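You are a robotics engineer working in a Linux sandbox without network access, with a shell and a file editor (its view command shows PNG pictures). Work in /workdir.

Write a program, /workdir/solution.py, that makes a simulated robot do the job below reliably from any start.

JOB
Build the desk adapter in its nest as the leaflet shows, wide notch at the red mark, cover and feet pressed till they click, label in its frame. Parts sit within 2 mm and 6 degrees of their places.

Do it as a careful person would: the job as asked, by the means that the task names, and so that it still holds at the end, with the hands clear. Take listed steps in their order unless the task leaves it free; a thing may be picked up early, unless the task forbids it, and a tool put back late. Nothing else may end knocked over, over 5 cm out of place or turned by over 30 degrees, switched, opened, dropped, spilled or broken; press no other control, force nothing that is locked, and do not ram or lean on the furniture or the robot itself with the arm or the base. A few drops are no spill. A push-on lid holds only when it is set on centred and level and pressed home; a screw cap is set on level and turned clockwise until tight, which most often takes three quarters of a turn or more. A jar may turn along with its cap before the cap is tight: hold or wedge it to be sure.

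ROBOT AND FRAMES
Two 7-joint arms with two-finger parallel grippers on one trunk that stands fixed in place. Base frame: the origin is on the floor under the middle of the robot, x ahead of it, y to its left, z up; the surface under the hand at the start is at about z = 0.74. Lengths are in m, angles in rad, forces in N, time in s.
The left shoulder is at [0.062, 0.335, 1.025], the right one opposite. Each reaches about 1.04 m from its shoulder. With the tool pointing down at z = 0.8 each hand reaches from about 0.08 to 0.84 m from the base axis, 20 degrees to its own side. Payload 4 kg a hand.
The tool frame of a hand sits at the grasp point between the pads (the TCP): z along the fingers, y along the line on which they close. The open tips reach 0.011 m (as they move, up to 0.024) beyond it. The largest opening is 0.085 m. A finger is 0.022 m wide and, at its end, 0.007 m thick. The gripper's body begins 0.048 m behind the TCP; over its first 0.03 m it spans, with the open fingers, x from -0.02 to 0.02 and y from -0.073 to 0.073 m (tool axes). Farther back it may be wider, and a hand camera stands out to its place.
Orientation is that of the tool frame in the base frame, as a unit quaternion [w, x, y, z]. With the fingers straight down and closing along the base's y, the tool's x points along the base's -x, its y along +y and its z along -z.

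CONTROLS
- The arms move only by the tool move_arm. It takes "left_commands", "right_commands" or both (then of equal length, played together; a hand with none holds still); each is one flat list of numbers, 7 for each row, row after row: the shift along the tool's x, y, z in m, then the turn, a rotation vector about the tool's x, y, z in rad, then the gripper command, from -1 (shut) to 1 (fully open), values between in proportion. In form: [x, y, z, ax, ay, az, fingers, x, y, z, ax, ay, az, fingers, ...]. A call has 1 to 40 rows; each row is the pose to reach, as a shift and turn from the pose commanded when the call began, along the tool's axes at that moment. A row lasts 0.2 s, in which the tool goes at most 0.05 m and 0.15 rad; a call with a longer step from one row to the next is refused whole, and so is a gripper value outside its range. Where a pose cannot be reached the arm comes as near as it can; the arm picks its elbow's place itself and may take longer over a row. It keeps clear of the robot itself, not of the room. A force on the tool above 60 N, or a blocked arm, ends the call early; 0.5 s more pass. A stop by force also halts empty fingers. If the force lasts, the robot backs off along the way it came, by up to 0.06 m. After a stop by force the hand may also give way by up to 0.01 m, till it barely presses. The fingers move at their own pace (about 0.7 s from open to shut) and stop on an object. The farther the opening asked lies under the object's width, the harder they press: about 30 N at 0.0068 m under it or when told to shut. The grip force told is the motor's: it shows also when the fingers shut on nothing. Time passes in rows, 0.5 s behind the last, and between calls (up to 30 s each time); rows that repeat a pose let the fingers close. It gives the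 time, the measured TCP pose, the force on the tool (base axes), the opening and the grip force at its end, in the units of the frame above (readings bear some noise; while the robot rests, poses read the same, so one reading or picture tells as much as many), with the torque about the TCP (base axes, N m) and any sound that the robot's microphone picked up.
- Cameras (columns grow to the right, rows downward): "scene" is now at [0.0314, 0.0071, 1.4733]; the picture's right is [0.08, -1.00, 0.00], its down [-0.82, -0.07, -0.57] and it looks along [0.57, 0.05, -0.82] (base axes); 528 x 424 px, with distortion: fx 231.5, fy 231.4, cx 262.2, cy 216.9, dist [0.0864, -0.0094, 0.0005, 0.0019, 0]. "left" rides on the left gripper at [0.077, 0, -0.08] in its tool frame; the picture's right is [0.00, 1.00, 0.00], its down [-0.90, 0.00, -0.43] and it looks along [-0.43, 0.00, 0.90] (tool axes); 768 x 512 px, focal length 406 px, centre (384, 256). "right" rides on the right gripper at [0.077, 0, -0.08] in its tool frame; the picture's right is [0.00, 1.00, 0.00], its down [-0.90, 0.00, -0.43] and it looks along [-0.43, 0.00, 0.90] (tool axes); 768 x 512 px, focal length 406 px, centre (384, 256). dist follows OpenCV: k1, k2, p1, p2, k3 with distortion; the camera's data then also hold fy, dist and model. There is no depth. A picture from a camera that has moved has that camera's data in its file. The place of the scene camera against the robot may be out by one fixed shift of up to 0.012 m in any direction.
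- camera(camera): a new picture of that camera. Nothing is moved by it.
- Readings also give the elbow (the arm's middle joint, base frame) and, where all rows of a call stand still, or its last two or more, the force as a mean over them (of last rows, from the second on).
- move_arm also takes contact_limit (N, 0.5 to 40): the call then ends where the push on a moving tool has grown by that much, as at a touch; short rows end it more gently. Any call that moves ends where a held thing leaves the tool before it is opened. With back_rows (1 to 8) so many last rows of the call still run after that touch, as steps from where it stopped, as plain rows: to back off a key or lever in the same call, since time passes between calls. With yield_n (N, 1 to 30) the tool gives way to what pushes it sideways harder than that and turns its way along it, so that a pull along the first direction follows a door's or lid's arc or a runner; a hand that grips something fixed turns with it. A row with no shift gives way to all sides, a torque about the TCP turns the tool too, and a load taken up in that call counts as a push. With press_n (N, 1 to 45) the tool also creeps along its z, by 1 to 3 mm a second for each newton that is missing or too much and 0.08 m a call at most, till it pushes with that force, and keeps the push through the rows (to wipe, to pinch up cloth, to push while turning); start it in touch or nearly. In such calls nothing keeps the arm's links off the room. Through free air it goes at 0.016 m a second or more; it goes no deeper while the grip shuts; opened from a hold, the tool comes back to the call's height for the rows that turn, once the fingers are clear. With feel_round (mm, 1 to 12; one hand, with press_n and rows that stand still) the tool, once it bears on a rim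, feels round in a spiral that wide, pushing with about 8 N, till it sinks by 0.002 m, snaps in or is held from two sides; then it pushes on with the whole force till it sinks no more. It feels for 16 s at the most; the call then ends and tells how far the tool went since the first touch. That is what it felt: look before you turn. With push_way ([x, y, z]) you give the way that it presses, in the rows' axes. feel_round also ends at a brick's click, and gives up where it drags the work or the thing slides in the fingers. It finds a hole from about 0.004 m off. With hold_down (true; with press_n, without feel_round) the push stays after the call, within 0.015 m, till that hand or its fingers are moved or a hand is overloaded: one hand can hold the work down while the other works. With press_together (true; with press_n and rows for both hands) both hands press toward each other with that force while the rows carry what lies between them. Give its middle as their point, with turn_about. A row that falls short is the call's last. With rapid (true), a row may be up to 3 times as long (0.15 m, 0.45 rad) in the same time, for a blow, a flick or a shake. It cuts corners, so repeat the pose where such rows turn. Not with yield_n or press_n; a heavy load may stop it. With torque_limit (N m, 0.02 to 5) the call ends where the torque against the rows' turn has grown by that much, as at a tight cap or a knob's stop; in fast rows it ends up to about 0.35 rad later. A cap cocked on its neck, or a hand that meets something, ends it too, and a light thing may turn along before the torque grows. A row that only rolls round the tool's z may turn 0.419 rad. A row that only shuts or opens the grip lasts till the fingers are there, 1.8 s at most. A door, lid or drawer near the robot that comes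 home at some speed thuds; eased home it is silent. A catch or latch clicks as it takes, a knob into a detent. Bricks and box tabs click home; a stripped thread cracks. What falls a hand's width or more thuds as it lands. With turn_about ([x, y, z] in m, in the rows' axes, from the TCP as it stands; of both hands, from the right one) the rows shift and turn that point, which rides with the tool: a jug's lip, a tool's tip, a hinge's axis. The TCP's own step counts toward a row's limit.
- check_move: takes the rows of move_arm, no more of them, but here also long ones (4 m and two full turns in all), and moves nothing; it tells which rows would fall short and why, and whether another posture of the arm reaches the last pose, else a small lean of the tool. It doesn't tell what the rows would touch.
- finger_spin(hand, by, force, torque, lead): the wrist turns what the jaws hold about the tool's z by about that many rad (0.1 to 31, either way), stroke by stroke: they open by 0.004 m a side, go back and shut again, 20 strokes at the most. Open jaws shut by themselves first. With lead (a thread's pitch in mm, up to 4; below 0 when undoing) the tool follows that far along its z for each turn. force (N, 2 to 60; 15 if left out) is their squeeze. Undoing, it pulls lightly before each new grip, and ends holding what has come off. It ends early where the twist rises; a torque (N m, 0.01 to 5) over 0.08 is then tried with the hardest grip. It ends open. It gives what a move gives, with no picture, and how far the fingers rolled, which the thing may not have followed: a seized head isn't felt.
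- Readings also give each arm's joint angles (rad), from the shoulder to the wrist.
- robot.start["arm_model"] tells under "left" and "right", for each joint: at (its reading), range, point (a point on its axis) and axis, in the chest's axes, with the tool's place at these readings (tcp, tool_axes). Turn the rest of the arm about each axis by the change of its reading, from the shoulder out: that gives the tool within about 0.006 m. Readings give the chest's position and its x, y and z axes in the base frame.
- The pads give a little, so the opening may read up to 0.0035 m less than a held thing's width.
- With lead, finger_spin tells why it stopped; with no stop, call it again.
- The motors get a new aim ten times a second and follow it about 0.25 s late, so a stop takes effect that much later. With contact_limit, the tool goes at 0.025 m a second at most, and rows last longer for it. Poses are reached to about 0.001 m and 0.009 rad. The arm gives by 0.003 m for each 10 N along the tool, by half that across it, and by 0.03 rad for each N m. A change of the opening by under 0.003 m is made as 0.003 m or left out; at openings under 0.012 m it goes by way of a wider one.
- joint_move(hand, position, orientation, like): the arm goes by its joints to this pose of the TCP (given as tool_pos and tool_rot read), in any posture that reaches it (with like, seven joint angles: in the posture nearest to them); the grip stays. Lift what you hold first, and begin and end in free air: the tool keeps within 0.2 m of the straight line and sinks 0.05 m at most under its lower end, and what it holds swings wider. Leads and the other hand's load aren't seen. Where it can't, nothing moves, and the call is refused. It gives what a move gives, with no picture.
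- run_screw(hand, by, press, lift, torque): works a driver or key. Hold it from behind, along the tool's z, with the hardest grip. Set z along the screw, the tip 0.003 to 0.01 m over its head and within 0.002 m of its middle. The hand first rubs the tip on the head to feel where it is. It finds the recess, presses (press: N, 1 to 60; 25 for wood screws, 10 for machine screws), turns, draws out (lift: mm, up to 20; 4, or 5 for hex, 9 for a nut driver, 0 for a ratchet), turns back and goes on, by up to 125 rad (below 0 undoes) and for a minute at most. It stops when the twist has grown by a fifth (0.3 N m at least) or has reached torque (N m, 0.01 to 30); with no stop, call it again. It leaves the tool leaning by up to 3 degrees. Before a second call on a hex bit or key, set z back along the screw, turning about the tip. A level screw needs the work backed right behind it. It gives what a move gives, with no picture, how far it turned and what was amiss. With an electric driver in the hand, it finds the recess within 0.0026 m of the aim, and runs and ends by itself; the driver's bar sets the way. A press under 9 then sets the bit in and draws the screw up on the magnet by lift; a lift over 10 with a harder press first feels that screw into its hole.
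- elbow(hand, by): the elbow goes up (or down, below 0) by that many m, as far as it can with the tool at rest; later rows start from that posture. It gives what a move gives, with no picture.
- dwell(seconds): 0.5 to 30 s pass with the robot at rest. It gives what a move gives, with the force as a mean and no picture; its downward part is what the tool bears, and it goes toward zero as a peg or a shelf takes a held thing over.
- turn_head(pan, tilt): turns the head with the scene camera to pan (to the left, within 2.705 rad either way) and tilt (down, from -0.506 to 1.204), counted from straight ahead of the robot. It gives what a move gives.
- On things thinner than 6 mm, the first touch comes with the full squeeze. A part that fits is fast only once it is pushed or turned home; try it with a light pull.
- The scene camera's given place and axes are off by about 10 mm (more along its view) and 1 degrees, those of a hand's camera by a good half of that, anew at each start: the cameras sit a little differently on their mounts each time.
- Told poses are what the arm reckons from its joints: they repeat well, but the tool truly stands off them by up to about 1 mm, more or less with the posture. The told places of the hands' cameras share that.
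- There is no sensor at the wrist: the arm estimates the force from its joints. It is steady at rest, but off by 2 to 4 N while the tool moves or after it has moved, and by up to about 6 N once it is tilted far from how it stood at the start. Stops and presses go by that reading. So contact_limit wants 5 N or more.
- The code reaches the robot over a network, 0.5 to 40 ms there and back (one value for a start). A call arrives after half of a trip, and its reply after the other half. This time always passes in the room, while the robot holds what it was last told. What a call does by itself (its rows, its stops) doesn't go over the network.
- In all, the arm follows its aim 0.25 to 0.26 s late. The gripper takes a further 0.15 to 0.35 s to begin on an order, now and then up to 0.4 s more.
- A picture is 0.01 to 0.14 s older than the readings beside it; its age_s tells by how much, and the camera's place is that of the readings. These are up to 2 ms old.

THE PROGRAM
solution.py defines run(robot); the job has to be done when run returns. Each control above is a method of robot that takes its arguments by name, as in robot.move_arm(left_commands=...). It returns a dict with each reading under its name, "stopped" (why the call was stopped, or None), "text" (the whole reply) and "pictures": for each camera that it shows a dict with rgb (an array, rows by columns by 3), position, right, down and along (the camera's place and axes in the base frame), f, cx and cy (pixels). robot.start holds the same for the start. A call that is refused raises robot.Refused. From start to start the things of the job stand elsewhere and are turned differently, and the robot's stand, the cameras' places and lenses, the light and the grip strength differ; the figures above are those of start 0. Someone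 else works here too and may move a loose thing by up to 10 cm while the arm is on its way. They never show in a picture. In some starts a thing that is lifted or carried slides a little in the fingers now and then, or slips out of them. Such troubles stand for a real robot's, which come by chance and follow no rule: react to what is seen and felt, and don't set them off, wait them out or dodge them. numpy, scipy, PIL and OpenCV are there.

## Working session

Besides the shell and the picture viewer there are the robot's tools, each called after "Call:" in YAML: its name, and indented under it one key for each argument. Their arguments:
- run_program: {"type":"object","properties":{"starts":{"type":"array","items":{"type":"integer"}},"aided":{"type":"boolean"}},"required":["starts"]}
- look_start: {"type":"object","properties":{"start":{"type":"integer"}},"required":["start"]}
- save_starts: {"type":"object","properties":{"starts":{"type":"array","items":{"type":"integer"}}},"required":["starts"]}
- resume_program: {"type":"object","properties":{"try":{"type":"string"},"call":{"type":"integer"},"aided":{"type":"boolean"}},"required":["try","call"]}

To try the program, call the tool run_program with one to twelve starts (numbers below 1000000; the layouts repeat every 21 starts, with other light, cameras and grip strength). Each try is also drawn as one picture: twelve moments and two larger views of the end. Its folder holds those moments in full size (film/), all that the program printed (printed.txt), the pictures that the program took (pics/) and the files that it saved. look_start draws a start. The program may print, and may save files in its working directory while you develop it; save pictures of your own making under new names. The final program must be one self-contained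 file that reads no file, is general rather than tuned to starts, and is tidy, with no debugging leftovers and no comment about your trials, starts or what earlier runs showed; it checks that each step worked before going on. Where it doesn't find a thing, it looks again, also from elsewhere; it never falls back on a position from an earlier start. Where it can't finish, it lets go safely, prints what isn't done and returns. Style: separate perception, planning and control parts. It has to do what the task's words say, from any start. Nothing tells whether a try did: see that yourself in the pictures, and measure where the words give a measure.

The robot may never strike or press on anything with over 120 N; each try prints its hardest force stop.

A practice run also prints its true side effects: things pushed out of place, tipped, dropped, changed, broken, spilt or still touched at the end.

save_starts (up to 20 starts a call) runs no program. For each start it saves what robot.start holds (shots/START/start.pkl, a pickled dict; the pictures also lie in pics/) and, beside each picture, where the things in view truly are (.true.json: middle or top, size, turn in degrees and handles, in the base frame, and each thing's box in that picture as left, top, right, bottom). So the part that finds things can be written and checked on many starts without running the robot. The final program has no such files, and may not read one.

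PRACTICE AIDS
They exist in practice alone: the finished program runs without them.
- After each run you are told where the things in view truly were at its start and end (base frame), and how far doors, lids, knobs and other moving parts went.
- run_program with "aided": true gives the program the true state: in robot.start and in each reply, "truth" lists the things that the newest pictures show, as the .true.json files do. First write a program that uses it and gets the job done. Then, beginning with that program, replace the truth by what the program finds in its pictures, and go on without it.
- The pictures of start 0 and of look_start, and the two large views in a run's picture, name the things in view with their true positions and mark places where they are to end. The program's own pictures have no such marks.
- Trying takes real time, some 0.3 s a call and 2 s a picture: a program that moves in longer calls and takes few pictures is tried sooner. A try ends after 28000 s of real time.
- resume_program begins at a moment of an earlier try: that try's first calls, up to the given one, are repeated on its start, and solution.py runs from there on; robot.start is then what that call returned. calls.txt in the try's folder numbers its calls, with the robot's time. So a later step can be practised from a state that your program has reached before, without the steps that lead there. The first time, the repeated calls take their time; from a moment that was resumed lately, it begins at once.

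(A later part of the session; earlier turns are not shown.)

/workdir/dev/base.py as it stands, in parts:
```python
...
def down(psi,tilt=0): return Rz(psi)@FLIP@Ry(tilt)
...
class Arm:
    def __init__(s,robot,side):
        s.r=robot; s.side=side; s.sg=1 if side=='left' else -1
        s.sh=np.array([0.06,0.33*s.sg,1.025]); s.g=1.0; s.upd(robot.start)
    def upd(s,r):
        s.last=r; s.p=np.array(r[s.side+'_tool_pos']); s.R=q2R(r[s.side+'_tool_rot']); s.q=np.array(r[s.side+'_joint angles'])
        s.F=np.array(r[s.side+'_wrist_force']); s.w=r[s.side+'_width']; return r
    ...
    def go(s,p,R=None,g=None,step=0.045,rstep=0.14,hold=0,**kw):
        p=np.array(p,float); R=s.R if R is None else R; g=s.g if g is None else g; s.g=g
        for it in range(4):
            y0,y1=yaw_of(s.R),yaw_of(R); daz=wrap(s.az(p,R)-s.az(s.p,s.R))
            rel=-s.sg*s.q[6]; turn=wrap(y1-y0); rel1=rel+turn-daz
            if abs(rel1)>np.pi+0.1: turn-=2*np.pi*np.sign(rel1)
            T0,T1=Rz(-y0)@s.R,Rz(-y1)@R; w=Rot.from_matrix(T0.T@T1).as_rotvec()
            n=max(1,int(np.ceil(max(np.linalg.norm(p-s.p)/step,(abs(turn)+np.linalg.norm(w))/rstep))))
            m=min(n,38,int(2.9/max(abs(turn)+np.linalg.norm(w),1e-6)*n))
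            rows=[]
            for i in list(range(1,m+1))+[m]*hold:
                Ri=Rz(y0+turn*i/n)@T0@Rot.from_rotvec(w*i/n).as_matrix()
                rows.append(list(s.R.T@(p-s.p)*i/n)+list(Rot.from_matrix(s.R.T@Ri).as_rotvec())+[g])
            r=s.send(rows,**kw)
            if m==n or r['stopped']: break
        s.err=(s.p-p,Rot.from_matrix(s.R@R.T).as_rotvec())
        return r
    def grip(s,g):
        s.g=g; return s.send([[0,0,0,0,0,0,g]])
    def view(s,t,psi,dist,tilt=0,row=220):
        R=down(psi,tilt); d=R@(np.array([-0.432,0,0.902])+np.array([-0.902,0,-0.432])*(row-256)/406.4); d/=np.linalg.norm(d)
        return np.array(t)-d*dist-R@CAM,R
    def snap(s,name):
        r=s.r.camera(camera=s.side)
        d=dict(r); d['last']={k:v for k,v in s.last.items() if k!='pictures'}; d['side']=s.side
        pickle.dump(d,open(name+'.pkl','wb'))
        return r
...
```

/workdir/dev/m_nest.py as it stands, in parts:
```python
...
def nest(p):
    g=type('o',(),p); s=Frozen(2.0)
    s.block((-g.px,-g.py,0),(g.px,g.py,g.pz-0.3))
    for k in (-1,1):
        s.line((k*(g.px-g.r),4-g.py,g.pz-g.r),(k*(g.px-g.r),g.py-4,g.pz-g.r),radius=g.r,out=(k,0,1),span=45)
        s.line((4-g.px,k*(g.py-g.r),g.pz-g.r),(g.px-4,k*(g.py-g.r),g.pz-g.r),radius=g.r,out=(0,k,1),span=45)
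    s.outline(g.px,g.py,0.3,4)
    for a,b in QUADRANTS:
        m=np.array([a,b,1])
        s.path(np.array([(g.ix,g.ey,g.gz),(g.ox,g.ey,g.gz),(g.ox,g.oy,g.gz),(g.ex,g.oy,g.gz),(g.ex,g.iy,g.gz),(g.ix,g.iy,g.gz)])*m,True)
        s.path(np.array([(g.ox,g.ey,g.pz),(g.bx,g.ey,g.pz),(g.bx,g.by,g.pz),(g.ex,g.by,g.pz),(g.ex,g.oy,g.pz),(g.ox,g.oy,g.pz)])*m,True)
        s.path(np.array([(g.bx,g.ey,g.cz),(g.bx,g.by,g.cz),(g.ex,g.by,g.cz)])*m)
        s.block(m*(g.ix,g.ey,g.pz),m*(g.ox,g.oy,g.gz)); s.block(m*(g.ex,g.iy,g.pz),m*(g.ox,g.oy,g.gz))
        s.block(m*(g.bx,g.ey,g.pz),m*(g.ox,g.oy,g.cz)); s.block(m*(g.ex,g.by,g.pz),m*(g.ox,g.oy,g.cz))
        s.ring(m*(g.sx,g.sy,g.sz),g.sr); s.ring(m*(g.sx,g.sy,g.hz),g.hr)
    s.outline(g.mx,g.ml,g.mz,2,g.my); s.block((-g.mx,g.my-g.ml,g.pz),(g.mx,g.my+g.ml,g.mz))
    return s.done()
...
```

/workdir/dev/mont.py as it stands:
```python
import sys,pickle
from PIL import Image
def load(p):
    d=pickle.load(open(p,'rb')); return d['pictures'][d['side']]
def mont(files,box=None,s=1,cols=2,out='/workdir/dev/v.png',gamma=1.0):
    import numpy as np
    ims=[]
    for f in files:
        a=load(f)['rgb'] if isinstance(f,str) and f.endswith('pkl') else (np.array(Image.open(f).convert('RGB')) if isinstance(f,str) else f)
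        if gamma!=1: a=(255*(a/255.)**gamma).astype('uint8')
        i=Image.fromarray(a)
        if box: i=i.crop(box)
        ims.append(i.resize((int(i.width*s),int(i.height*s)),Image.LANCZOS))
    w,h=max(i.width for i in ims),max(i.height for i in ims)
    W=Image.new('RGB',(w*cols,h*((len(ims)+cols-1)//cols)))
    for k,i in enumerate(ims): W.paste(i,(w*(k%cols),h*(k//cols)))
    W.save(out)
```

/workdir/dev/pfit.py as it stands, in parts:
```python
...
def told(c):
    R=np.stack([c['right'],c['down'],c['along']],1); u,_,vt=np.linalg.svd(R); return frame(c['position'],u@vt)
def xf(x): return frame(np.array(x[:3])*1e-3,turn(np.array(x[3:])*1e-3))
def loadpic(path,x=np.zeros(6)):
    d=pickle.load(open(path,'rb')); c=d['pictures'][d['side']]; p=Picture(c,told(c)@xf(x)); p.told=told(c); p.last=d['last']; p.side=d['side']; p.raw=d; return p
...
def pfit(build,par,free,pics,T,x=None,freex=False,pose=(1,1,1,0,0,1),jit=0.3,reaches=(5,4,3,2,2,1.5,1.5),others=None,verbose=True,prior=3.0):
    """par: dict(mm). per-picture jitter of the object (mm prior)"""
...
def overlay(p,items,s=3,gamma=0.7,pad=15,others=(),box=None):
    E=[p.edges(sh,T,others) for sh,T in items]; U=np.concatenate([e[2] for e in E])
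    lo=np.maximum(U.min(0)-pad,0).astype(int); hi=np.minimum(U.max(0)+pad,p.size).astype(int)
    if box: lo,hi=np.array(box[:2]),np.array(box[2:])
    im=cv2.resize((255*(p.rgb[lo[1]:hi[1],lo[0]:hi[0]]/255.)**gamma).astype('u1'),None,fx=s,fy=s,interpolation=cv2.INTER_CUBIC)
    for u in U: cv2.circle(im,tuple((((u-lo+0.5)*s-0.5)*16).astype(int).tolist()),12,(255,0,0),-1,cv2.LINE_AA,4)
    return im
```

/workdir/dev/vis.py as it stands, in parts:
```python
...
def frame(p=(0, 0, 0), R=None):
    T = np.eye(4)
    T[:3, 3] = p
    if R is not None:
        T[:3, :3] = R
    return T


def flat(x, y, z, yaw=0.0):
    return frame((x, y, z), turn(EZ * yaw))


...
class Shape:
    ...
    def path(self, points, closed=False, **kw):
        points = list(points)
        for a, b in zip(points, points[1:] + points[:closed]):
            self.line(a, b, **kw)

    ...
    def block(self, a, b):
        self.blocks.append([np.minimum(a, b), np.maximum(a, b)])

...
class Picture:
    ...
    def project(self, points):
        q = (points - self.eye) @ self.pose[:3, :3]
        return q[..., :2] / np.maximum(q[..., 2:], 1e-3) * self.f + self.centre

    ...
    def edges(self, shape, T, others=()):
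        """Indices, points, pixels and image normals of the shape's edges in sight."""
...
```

View /workdir/dev/v.png

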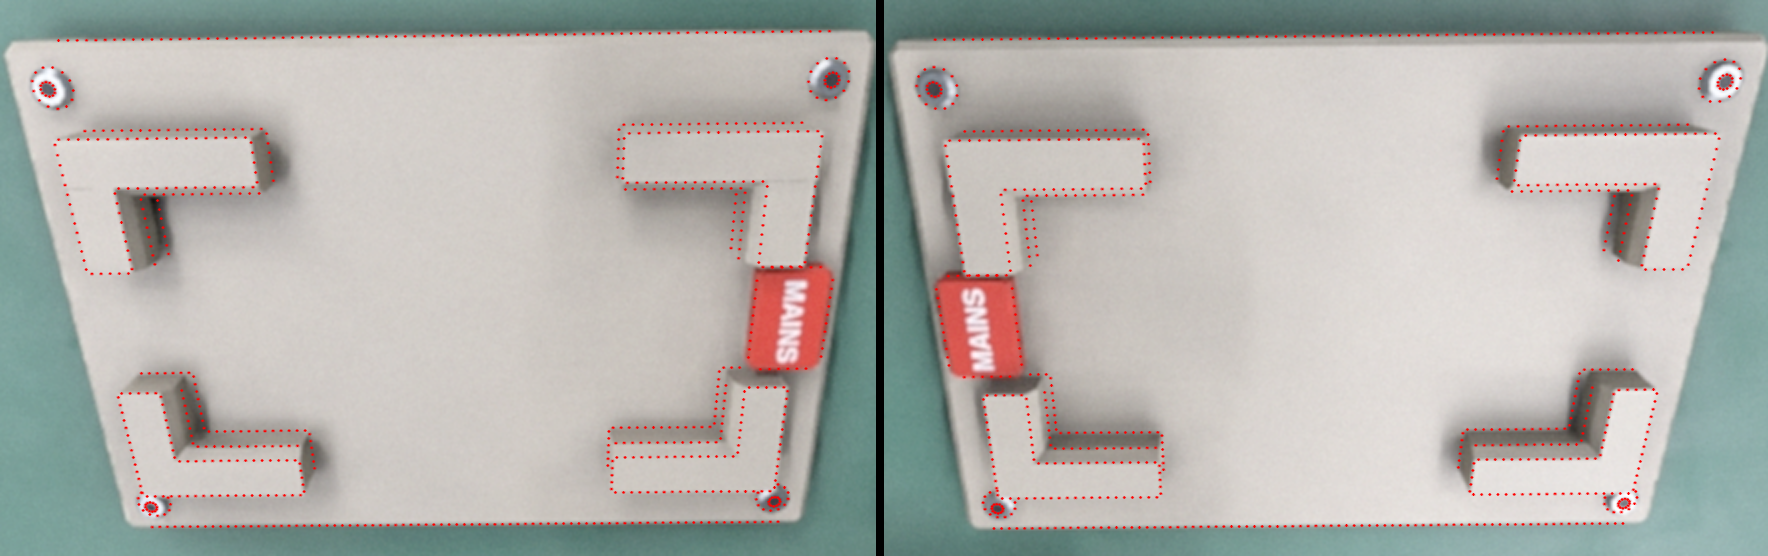

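```bash
cd /workdir; python3 - <<'E'
s=open('dev/base.py').read()
s=s.replace("s.g=1.0; s.upd(robot.start)","s.g=1.0; s.upd(robot.start); s.cp,s.cR=s.p,s.R")
a=s.index("        for it in range(4):"); b=s.index("    def grip")
body=s[a:b].replace("s.R","s.cR").replace("s.p","s.cp")
body=body.replace("            if m==n or r['stopped']: break","""            s.cp,s.cR=s.cp+(p-s.cp)*m/n,Ri
            if r['stopped'] or kw or np.linalg.norm(s.p-s.cp)>0.004: s.cp,s.cR=s.p,s.R
            if m==n or r['stopped']: break""").replace("s.err=(s.cp-p,Rot.from_matrix(s.cR@R.T)","s.err=(s.p-p,Rot.from_matrix(s.R@R.T)").replace("R=s.R if","R=s.cR if")
s=s[:a].replace("R=s.R if R is None","R=s.cR if R is None")+body+s[b:]
open('dev/base.py','w').write(s)
E
cat > solution.py <<'E'
import sys; sys.path.insert(0,'/workdir/dev')
from base import *
def run(robot):
    L=Arm(robot,'left'); Rr=Arm(robot,'right')
    N=np.array([0.598,-0.013,0.755])
    L.go([0.42,0.42,1.0],down(1.5))
    for A,park in((Rr,[0.4,-0.45,1.0]),(L,[0.42,0.42,1.0])):
        k=0
        A.go([0.55,-0.02,0.95],down(-1.2*A.sg))
        for psi,dist,tilt,dx,dy in[(-90,0.16,0,0,0),(-90,0.19,0,-0.07,0),(-90,0.19,0,0.05,0.03),(-90,0.3,0,-0.05,0),(-45,0.2,0,0,0),(0,0.18,0,0,0),(0,0.2,0,-0.02,0.06),(0,0.2,25,0,-0.05),(0,0.3,25,0,0),(0,0.19,-20,-0.04,0),(45,0.2,0,0,0),(90,0.17,0,0,0),(90,0.22,15,-0.03,0),(90,0.18,-20,-0.03,0)]:
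            p,R=A.view(N+[dx,dy*A.sg,0],np.radians(psi*A.sg),dist,np.radians(tilt))
            r=A.go(p,R); print(A.side,k,p,A.err[0]*1e3,A.err[1]*1e3,A.F,r['stopped'])
            A.snap(f'{A.side}{k}'); k+=1
        p0=np.array([0.5,0.0,0.86]); A.go(p0,down(0))
        for g in (0.5,0,-0.5,-0.8,-1):
            r=A.grip(g); print('grip',g,A.w,r[A.side+'_gripper_force'],r['clock']); A.snap(f'{A.side}_g{g}')
        if A is L:
            for d in [(0.3,0,0),(0.6,0,0),(0.9,0,0),(0.6,0,0),(0.3,0,0),(0,0,0),(0,0.3,0),(0,0.6,0),(0,0.3,0),(0,0,0),(0,0,-5),(0,0,-10),(0,0,-20),(0,0,-30),(0,0,0),(0,0,0)]:
                r=A.go(p0+np.array(d)*1e-3,down(0)); print('small',d,(A.p-p0)*1e3,A.err[1]*1e3,A.F,r['clock'])
            r=A.go(p0+[0,0,-0.03],down(0),step=0.003); print('slow',(A.p-p0)*1e3,A.err[1]*1e3,A.F,r['clock'])
            r=A.go(p0+[0,0,-0.03],down(0),hold=4); print('hold',(A.p-p0)*1e3,A.err[1]*1e3,A.F,r['clock'])
            for g in (-1,-0.6,0,1):
                A.go([0.42,0.22,0.80],down(0),g=g,hold=3); A.go([0.42,0.22,0.772 if g<1 else 0.76],down(0))
                print('before',A.p,A.F)
                r=A.go([0.42,0.22,0.745],down(0),contact_limit=6,step=0.002); print('touch',g,A.w,A.p,A.F,r['stopped'],r['clock'])
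                if g==-1: print(r['text'])
                for dz in(-0.002,0.001,0.001,0.001,0.001,0.001):
                    r=A.go(A.cp+[0,0,dz]); print('   ',A.cp,A.p,A.F)
                A.go([0.42,0.22,0.80],down(0))
        A.go([0.5,0.05*A.sg,0.95]); A.go(park,down(1.5*A.sg),g=1)
E
grep -A18 -- "--- 10 " dev/tab.txt | cut -c1-60
```

```text
--- 10 [0.4424, 0.1253, 1.0595] [0.4877, -0.2406, 1.0018] [0
    lower shell [0.525, -0.196, 0.749] [0.058, 0.124, 0.018]
    shield channel [0.613, -0.366, 0.752] [0.051, 0.076, 0.0
    finished circuit board [0.539, -0.352, 0.75] [0.047, 0.0
    grey inlet [0.657, -0.258, 0.752] [0.024, 0.017, 0.024] 
    orange output block [0.455, -0.051, 0.752] [0.016, 0.017
    blue thermal pad [0.715, 0.095, 0.759] [0.024, 0.024, 0.
    copper shield can [0.712, -0.145, 0.752] [0.039, 0.035, 
    rating label [0.456, 0.235, 0.816] [0.034, 0.056, 0.0] -
    desk adapter cover [0.45, 0.089, 0.75] [0.058, 0.124, 0.
    rubber foot [0.604, 0.144, 0.746] [0.013, 0.013, 0.012] 
    rubber foot [0.502, 0.001, 0.746] [0.013, 0.013, 0.012] 
    rubber foot [0.663, 0.302, 0.746] [0.013, 0.013, 0.012] 
    rubber foot [0.627, 0.212, 0.746] [0.013, 0.013, 0.012] 
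    label feeder [0.509, 0.253, 0.777] [0.12, 0.118, 0.075] 
    small parts holder [0.715, 0.14, 0.749] [0.132, 0.076, 0
    mains inlet [0.532, 0.408, 0.758] [0.024, 0.016, 0.023] 
--- 11 [0.4916, 0.3896, 0.9826] [0.5161, -0.1702, 0.9929] [0
    lower shell [0.587, -0.045, 0.749] [0.058, 0.124, 0.018]
```

```bash
cd /workdir; sed -i 's/0.42,0.22,/0.35,-0.02,/g' solution.py
```

```text
(no output)
```

Call:
run_program:
  starts: [10]

```text
start 10: the program ran to its end; ended at 146 s after 144 calls; force stops 0; side effects: none; picture: runs/008_start10/film.png
truly, at the start (base frame, m): lower shell middle [0.525, -0.196, 0.749], turned -51.0 degrees; shield channel middle [0.613, -0.366, 0.752], turned -176.0 degrees; finished circuit board middle [0.539, -0.352, 0.75], turned -10.0 degrees; grey inlet middle [0.657, -0.258, 0.752], turned 21.0 degrees; orange output block middle [0.455, -0.051, 0.752], turned -178.0 degrees; blue thermal pad middle [0.715, 0.095, 0.759], turned -90.0 degrees; copper shield can middle [0.712, -0.145, 0.752], turned -111.0 degrees; rating label middle [0.456, 0.235, 0.816], turned -72.0 degrees; desk adapter cover middle [0.45, 0.089, 0.75], turned 63.0 degrees; rubber foot middle [0.604, 0.144, 0.746], turned -68.0 degrees; rubber foot middle [0.502, 0.001, 0.746], turned -10.0 degrees; rubber foot middle [0.663, 0.302, 0.746], turned -39.0 degrees; rubber foot middle [0.627, 0.212, 0.746], turned 104.0 degrees; label feeder middle [0.509, 0.253, 0.777], turned -72.0 degrees; small parts holder middle [0.715, 0.14, 0.749], turned -90.0 degrees; mains inlet middle [0.532, 0.408, 0.758], turned -90.0 degrees
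truly, at the end (base frame, m): lower shell middle [0.525, -0.196, 0.749], turned -51.0 degrees; shield channel middle [0.613, -0.366, 0.752], turned -176.0 degrees; finished circuit board middle [0.539, -0.352, 0.75], turned -10.0 degrees; grey inlet middle [0.657, -0.258, 0.752], turned 21.0 degrees; orange output block middle [0.455, -0.051, 0.752], turned -178.0 degrees; blue thermal pad middle [0.715, 0.095, 0.759], turned -90.0 degrees; copper shield can middle [0.712, -0.145, 0.752], turned -111.0 degrees; rating label middle [0.456, 0.235, 0.816], turned -72.0 degrees; desk adapter cover middle [0.45, 0.089, 0.75], turned 63.0 degrees; rubber foot middle [0.502, 0.001, 0.746], turned -10.0 degrees; mains inlet middle [0.532, 0.408, 0.758], turned -90.0 degrees; green capacitor middle [0.532, 0.453, 0.76], turned -90.0 degrees; blue film capacitor middle [0.532, 0.498, 0.757], turned -90.0 degrees; brown capacitor middle [0.596, 0.421, 0.764], turned -90.0 degrees; label feeder middle [0.509, 0.253, 0.777], turned -72.0 degrees; green capacitor middle [0.596, 0.501, 0.76], turned -90.0 degrees
 -0.0199  0.7636] [-0.1  1.6  4.9]
    [ 0.3501 -0.0199  0.7626] [ 0.3501 -0.0199  0.7636] [0.2 1.  3.2]
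    [ 0.3501 -0.0199  0.7636] [ 0.35   -0.0199  0.7636] [0.5 0.9 1.1]
    [ 0.3501 -0.0199  0.7646] [ 0.3501 -0.0202  0.7646] [0.5 1.  0.4]
    [ 0.3501 -0.0199  0.7656] [ 0.3502 -0.02    0.7659] [0.  0.8 0.1]
    [ 0.3501 -0.0199  0.7666] [ 0.3503 -0.0202  0.7669] [0.4 0.6 0.2]
before [ 0.3506 -0.0205  0.7721] [0.8 1.1 0.1]
touch -0.6 0.0168 [ 0.3501 -0.0205  0.7641] [ 1.   1.6 -0.2] stopped in row 7 (left hand): the force on the tool changed by as much as was asked; the commanded pose now lies on the row's line, as far along as the tool got 115.3
    [ 0.3501 -0.0205  0.7621] [ 0.3501 -0.0205  0.7641] [0.2 2.2 3.5]
    [ 0.3501 -0.0205  0.7631] [ 0.3501 -0.0205  0.7641] [0.6 1.8 1.7]
    [ 0.3501 -0.0205  0.7641] [ 0.3501 -0.0204  0.7641] [ 0.7  1.4 -0.4]
    [ 0.3501 -0.0205  0.7651] [ 0.3503 -0.0205  0.765 ] [ 0.9  1.2 -1. ]
    [ 0.3501 -0.0205  0.7661] [ 0.3502 -0.0207  0.766 ] [ 0.8  1.4 -0.6]
    [ 0.3501 -0.0205  0.7671] [ 0.3501 -0.0205  0.767 ] [ 0.9  1.2 -1. ]
before [ 0.3502 -0.0195  0.7713] [1.  2.  0.6]
touch 0 0.0429 [ 0.3495 -0.0197  0.7617] [0.4 1.  0.5] stopped in row 8 (left hand): the force on the tool changed by as much as was asked; the commanded pose now lies on the row's line, as far along as the tool got 125.2
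    [ 0.3495 -0.0197  0.7597] [ 0.3496 -0.02    0.7616] [0.  1.1 4.3]
    [ 0.3495 -0.0197  0.7607] [ 0.3496 -0.02    0.7616] [0.6 0.9 2.6]
    [ 0.3495 -0.0197  0.7617] [ 0.3496 -0.02    0.7617] [0.6 0.6 0.5]
    [ 0.3495 -0.0197  0.7627] [ 0.3498 -0.0201  0.7631] [ 0.8  0.3 -0.5]
    [ 0.3495 -0.0197  0.7637] [ 0.3499 -0.0201  0.764 ] [ 0.7  0.2 -0.4]
    [ 0.3495 -0.0197  0.7647] [ 0.35   -0.0202  0.7651] [ 0.5  0.5 -0.3]
before [ 0.3509 -0.0204  0.7605] [-0.5  1.9  0.7]
touch 1 0.0848 [ 0.3504 -0.02    0.7508] [ 0.3  1.6 -0.2] stopped in row 8 (left hand): the force on the tool changed by as much as was asked; the commanded pose now lies on the row's line, as far along as the tool got 135.2
    [ 0.3504 -0.02    0.7488] [ 0.3504 -0.0201  0.7506] [-0.3  1.9  3.1]
    [ 0.3504 -0.02    0.7498] [ 0.3504 -0.0201  0.7506] [0.2 1.9 1.5]
    [ 0.3504 -0.02    0.7508] [ 0.3504 -0.02    0.7508] [ 0.4  1.7 -0.4]
    [ 0.3504 -0.02    0.7518] [ 0.3503 -0.02    0.7518] [ 0.3  2.1 -0.6]
    [ 0.3504 -0.02    0.7528] [ 0.3503 -0.0201  0.7529] [ 0.8  2.  -0.8]
    [ 0.3504 -0.02    0.7538] [ 0.3504 -0.02    0.7539] [ 1.2  1.6 -1.2]
```

```bash
cd /workdir; grep -vE "^(left_|right_|chest|head|clock)" runs/008_start10/printed.txt | head -64 | cut -c1-200
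```

```text
right 0 [ 0.598  -0.0339  0.8248] [0.     0.5904 0.761 ] [4.2433 1.4144 2.8288] [-0.6  0.3  0.6] None
right 1 [ 0.528  -0.0234  0.8529] [-0.5    -0.5302  0.2662] [-1.4144 -4.2433  0.    ] [-1.3 -0.7 -0.5] None
right 2 [ 0.648  -0.0534  0.8529] [-0.3    -0.2302  0.2662] [1.4144 4.2433 0.    ] [-0.6  0.3 -0.6] None
right 3 [0.548  0.0152 0.9559] [ 0.     -0.4055 -0.248 ] [-2.8289 -2.8289  0.    ] [-0.6  0.2  0.1] None
right 4 [ 0.5931 -0.0179  0.8623] [-0.3471 -0.2471  0.4013] [-1.847  -0.7651 -3.9666] [-1.   0.6  0.4] None
right 5 [ 0.5841 -0.013   0.8436] [-0.5233  0.4     0.1312] [ 0. -4. -2.] [-0.9  1.4  0.1] None
right 6 [ 0.5711 -0.073   0.8623] [-0.837   0.1     0.6013] [ 2. -6.  2.] [-1.2  0.3  1.1] None
right 7 [0.5464 0.037  0.8493] [-0.4336 -0.1    -0.5452] [ 0.4327  3.1145 -1.9519] [-0.1 -0.6  0.2] None
right 8 [ 0.5386 -0.013   0.949 ] [ 0.0614 -0.8    -0.0409] [ 2.3864  0.7305 -1.5203] [-0.8  0.5 -0.9] None
right 9 [ 0.5818 -0.013   0.8506] [-0.1509 -0.4     0.5257] [-1.9691  0.626   0.3472] [-0.6 -0.5  0.5] None
right 10 [ 0.5931 -0.0081  0.8623] [-0.1471 -0.1529  0.7013] [ 0.      0.     -2.3391] [-1.3  0.  -1. ] None
right 11 [0.598  0.0044 0.8342] [ 0.2    -0.1835  0.1961] [ 0.      0.     -2.8289] [-1.6 -0.4  0.1] None
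right 12 [0.568  0.0195 0.8768] [-0.1    -0.373   0.1268] [ 3.7961 -6.1599 -3.4666] [-0.6 -0.4 -0.4] None
right 13 [ 0.568  -0.0303  0.843 ] [ 0.2    -0.1475  0.3264] [ 0.5243  0.2455 -1.3924] [-0.6  0.1  0.1] None
grip 0.5 0.0644 0.1 36.6
grip 0 0.0419 0.2 38.0
grip -0.5 0.0211 0.2 39.2
grip -0.8 0.0083 0.1 40.4
grip -1 0.0 34.8 41.5
left 0 [0.598  0.0079 0.8248] [ 0.6    -0.4904 -0.039 ] [ 4.2403  4.2403 -1.4134] [1.1 0.9 0.7] None
left 1 [ 0.528  -0.0026  0.8529] [0.2    0.0302 0.1662] [ 1.4144 -1.4144 -0.    ] [0.4 1.7 1.1] None
left 2 [0.648  0.0274 0.8529] [ 0.1     0.1302 -0.4338] [-0.      5.6577 -0.    ] [-0.4  1.6 -0.8] None
left 3 [ 0.548  -0.0412  0.9559] [-0.4     0.3055  0.252 ] [ 4.2403 -1.4134  1.4134] [ 0.1  0.8 -0.7] None
left 4 [ 0.5931 -0.0081  0.8623] [ 0.1529 -0.6529  0.0013] [-1.0826  2.6135  1.3552] [0.  1.1 1.2] None
left 5 [ 0.5841 -0.013   0.8436] [0.3767 0.2    0.2312] [-4.  0. -2.] [-0.2  0.6  0.1] None
left 6 [0.5711 0.047  0.8623] [-0.437   0.2    -0.0987] [-6. -2. -4.] [-0.3  0.6  0. ] None
left 7 [ 0.5464 -0.063   0.8493] [-0.1336  0.1    -1.0452] [3.9037 3.1145 0.8654] [ 0.9  1.1 -0.7] None
left 8 [ 0.5386 -0.013   0.949 ] [ 0.2614 -0.5    -1.1409] [ 2.3864  0.7305 -1.5203] [ 1.5  0.5 -1.2] None
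left 9 [ 0.5818 -0.013   0.8506] [-0.2509 -0.2    -1.2743] [-2.6649 -5.2841 -3.5929] [0.8 1.7 0.7] None
left 10 [ 0.5931 -0.0179  0.8623] [ 0.1529 -0.7471 -0.6987] [-0.7649  1.8466  2.3391] [0.6 1.3 0.2] None
left 11 [ 0.598  -0.0304  0.8342] [ 0.2    -0.4165 -0.4039] [0.     0.     2.8289] [1.5 1.5 0.2] None
left 12 [ 0.568  -0.0455  0.8768] [0.6    0.373  0.1268] [-2.2114 -1.0332 -2.9895] [0.4 2.2 0. ] None
left 13 [0.568  0.0043 0.843 ] [-0.2    -0.3525  0.0264] [-0.5243 -0.2455 -1.3924] [-0.2 -0.4 -0.1] None
grip 0.5 0.0644 0.1 78.5
grip 0 0.0422 0.1 79.7
grip -0.5 0.0211 0.0 80.9
grip -0.8 0.0089 0.1 82.1
grip -1 0.0 34.7 83.2
small (0.3, 0, 0) [-0.1 -0.3 -0.3] [ 0.  0. -4.] [0.3 1.2 0.8] 84.0
small (0.6, 0, 0) [ 1.2 -0.2 -0.4] [ 0.  0. -4.] [0.2 1.4 0.9] 84.8
small (0.9, 0, 0) [ 1.1 -0.3 -0.4] [ 0.  0. -4.] [0.3 1.4 0.9] 85.5
small (0.6, 0, 0) [ 1.1 -0.3 -0.3] [ 0.  0. -4.] [0.6 1.7 0.9] 86.2
small (0.3, 0, 0) [ 1.1 -0.3 -0.3] [ 0.  0. -4.] [0.2 1.4 0.9] 86.9
small (0, 0, 0) [ 0.1 -0.3 -0.4] [ 0.  0. -4.] [0.6 1.  0.8] 87.7
small (0, 0.3, 0) [ 0.1 -0.2 -0.3] [ 0.  0. -4.] [0.8 1.  0.9] 88.4
small (0, 0.6, 0) [ 0.1  0.6 -0.3] [ 0.  0. -2.] [1.  1.3 1. ] 89.1
small (0, 0.3, 0) [ 0.   0.5 -0.2] [ 0.  0. -4.] [1. 1. 1.] 89.9
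small (0, 0, 0) [-0.2 -0.5 -0.1] [ 0.  0. -4.] [1.  1.3 1.3] 90.6
small (0, 0, -5) [ 0.3 -0.8 -5.1] [ 0.  2. -4.] [1.1 1.  1.8] 91.3
small (0, 0, -10) [  0.1   0.4 -10.3] [ 0.  2. -2.] [ 0.2  1.3 -0.1] 92.1
small (0, 0, -20) [  0.8  -0.  -20.2] [ 0.  0. -4.] [ 0.7  1.2 -0.3] 92.8
small (0, 0, -30) [ -0.1  -0.6 -30. ] [ 0.  0. -4.] [-0.4  0.2  0.1] 93.5
small (0, 0, 0) [ 0.3  0.1 -1.2] [ 0.  0. -4.] [0.  0.8 0.7] 95.0
small (0, 0, 0) [ 0.3  0.1 -1.1] [ 0.  0. -4.] [0.1 1.  0.6] 95.7
slow [  0.   -0.1 -30.1] [ 0.  0. -4.] [ 0.6  0.6 -0.1] 99.2
hold [ -0.1  -0.1 -30.4] [ 0.  0. -4.] [ 0.5  0.7 -0.1] 100.7
before [ 0.3501 -0.0202  0.7724] [0.  0.8 0.5]
touch -1 0.0 [ 0.3501 -0.0199  0.7636] [0.5 0.7 1.2] stopped in row 7 (left hand): the force on the tool changed by as much as was asked; the commanded pose now lies on the row's line, as far along as
left joints allow a turn about the tool's z of: [4.887, -3.142]
stopped in row 7 (left hand): the force on the tool changed by as much as was asked; the commanded pose now lies on the row's line, as far along as the tool got
    [ 0.3501 -0.0199  0.7616] [ 0.3501 -0.0199  0.7636] [-0.1  1.6  4.9]
    [ 0.3501 -0.0199  0.7626] [ 0.3501 -0.0199  0.7636] [0.2 1.  3.2]
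    [ 0.3501 -0.0199  0.7636] [ 0.35   -0.0199  0.7636] [0.5 0.9 1.1]
    [ 0.3501 -0.0199  0.7646] [ 0.3501 -0.0202  0.7646] [0.5 1.  0.4]
```

```bash
cd /workdir
cd dev; python3 - <<'E'
s=open('m_nest.py').read()
s=s.replace("s.block((-g.px,-g.py,0),(g.px,g.py,g.pz-0.3))","s.block((-g.px,-g.py,0),(g.px,g.py,g.pz-g.r)); s.block((g.r-g.px,g.r-g.py,0),(g.px-g.r,g.py-g.r,g.pz))")
s=s[:s.index("P=dict")]+'''P=dict(px=60,py=88,pz=11,r=1.0,ix=32.8,ox=42.8,iy=67,oy=77,ex=14.5,ey=37.4,gz=21.5,bx=30.5,by=63.5,cz=18.5,sx=51.5,sy=80.2,sz=11.5,sr=4.1,hz=13.5,hr=1.5,mx=12.3,ml=8.3,my=77,mz=16)
from scipy.optimize import least_squares
def coarse(pics,sh,T):
    """per picture best 2D shift -> X"""
    obs=[]
    for p in pics:
        g=np.sqrt(sum((cv2.Sobel(p.smooth,5,a,1-a)**2).sum(2) for a in(0,1))); g=cv2.GaussianBlur(np.minimum(g,100),(0,0),2)
        _,Pw,uv,_=p.edges(sh,T); best=(0,)
        for dx in range(-30,31,2):
            for dy in range(-30,31,2):
                q=np.clip((uv+[dx,dy]).round().astype(int),0,p.size-1); best=max(best,(g[q[:,1],q[:,0]].mean(),dx,dy))
        obs.append((Pw.mean(0),p.project(Pw.mean(0))+best[1:]))
    def res(z):
        out=[]
        for p,(c,u) in zip(pics,obs): p.pose=p.told@xf(z[:6]); out+=list(p.project(c+np.r_[z[6:],0]*1e-3)-u)
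        return np.r_[out,z[:3]/5,z[3:6]/10]
    z=least_squares(res,np.zeros(8),loss='soft_l1').x
    return frame(np.r_[z[6:],0]*1e-3)@T,z[:6]
if __name__=='__main__':
  for side in('left','right'):
    r='/workdir/runs/008_start10/'; pics=[loadpic(r+f'{side}{k}.pkl') for k in range(14)]
    T,x=coarse(pics,nest(P),flat(0.598,-0.013,0.74,-np.pi/2)); print(T[:3,3],x)
    _,T,x=pfit(nest,P,[],pics,T,x,True,pose=(1,1,1,0,0,1),reaches=(8,8,6,6,4,4),verbose=False)
    P2,T,x=pfit(nest,P,[k for k in P if k not in('pz',)],pics,T,x,True,pose=(1,1,1,1,1,1))
    pickle.dump((P2,T,x),open(f'nest_{side}.pk','wb'))
'''
open('m_nest.py','w').write(s)
E
python3 m_nest.py
```

```text
[ 0.609 -0.016  0.74 ] [  0.847   2.875  -0.824 -14.9    -3.431  16.366]
{'px': '58.57±0.13', 'py': '87.13±0.20', 'r': '2.12±0.30', 'ix': '31.83±0.09', 'ox': '41.47±0.10', 'iy': '65.36±0.18', 'oy': '75.17±0.18', 'ex': '14.12±0.09', 'ey': '36.40±0.12', 'gz': '21.10±0.16', 'bx': '29.87±0.08', 'by': '62.87±0.15', 'cz': '18.00±0.17', 'sx': '50.68±0.17', 'sy': '79.12±0.24', 'sz': '11.50±3.00', 'sr': '4.10±3.00', 'hz': '12.18±0.32', 'hr': '1.54±0.09', 'mx': '11.75±0.15', 'ml': '8.53±0.15', 'my': '75.20±0.28', 'mz': '15.66±0.43'}
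pose [609.923 -15.468 740.703] -90.29 0.41 x [ 0.465  5.117 -1.395 -7.529 -3.776  2.033] [0.267 0.373 0.515 1.224 1.2   1.892]
[(823, 325, 0.29), (795, 287, 0.32), (703, 151, 0.41), (823, 140, 0.43), (776, 256, 0.34), (619, 215, 0.35), (543, 174, 0.34), (836, 307, 0.31), (836, 349, 0.3), (433, 200, 0.29), (784, 288, 0.3), (821, 298, 0.28), (816, 161, 0.35), (793, 320, 0.25)]
jit [[-0.19, 0.11, -0.58], [-0.02, -0.03, 0.32], [-0.13, 0.1, -0.04], [0.16, -0.31, -0.12], [-0.04, 0.15, -0.12], [0.02, 0.23, 0.25], [0.31, -0.17, -0.11], [0.36, -0.1, 0.18], [-0.27, -0.52, 0.09], [-0.29, 0.58, 0.21], [-0.08, 0.28, 0.2], [-0.04, -0.13, -0.04], [0.11, -0.38, -0.1], [0.11, 0.18, -0.12]]
[ 0.608 -0.015  0.74 ] [ -3.192   0.169   3.169   0.09  -10.267   9.813]
{'px': '59.22±0.15', 'py': '87.30±0.23', 'r': '2.35±0.39', 'ix': '32.05±0.12', 'ox': '42.26±0.12', 'iy': '65.62±0.20', 'oy': '76.74±0.21', 'ex': '14.50±0.11', 'ey': '37.01±0.14', 'gz': '20.95±0.22', 'bx': '30.30±0.10', 'by': '63.22±0.18', 'cz': '18.17±0.22', 'sx': '51.27±0.16', 'sy': '79.98±0.22', 'sz': '10.93±0.35', 'sr': '3.76±0.11', 'hz': '12.31±0.33', 'hr': '1.47±0.09', 'mx': '12.06±0.21', 'ml': '8.59±0.13', 'my': '76.25±0.27', 'mz': '14.73±0.43'}
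pose [609.291 -14.05  739.759] -89.82 0.3 x [-4.294  1.126  2.108  6.161 -7.8    1.095] [0.285 0.42  0.526 1.454 1.265 2.074]
[(878, 168, 0.33), (869, 201, 0.28), (777, 62, 0.46), (872, 187, 0.35), (845, 199, 0.31), (696, 184, 0.3), (601, 146, 0.36), (886, 167, 0.34), (898, 190, 0.39), (447, 81, 0.4), (830, 217, 0.35), (879, 233, 0.34), (877, 186, 0.41), (845, 192, 0.36)]
jit [[0.44, -0.39, 0.35], [0.03, -0.27, 0.14], [0.23, 0.26, -0.26], [-0.17, 0.3, -0.26], [0.06, 0.35, -0.3], [-0.23, 0.19, 0.09], [-0.17, -0.12, -0.02], [0.06, -0.43, 0.14], [0.03, -0.0, 0.11], [-0.22, 0.43, 0.03], [-0.43, 0.28, 0.27], [0.38, -0.4, -0.06], [-0.12, 0.08, 0.16], [0.11, -0.27, -0.38]]
```

```bash
cd /workdir/dev; python3 - <<'E'
from m_nest import *
r='/workdir/runs/008_start10/'; ims=[]
for side,ks in (('left',(2,3)),('right',(2,0))):
    P2,T,x=pickle.load(open(f'nest_{side}.pk','rb'))
    for k in ks:
        p=loadpic(r+f'{side}{k}.pkl',x); ims.append(overlay(p,[(nest(P2),T)],s=1.7 if k!=3 else 3,gamma=1))
mont(ims)
E
```

```text
(no output)
```

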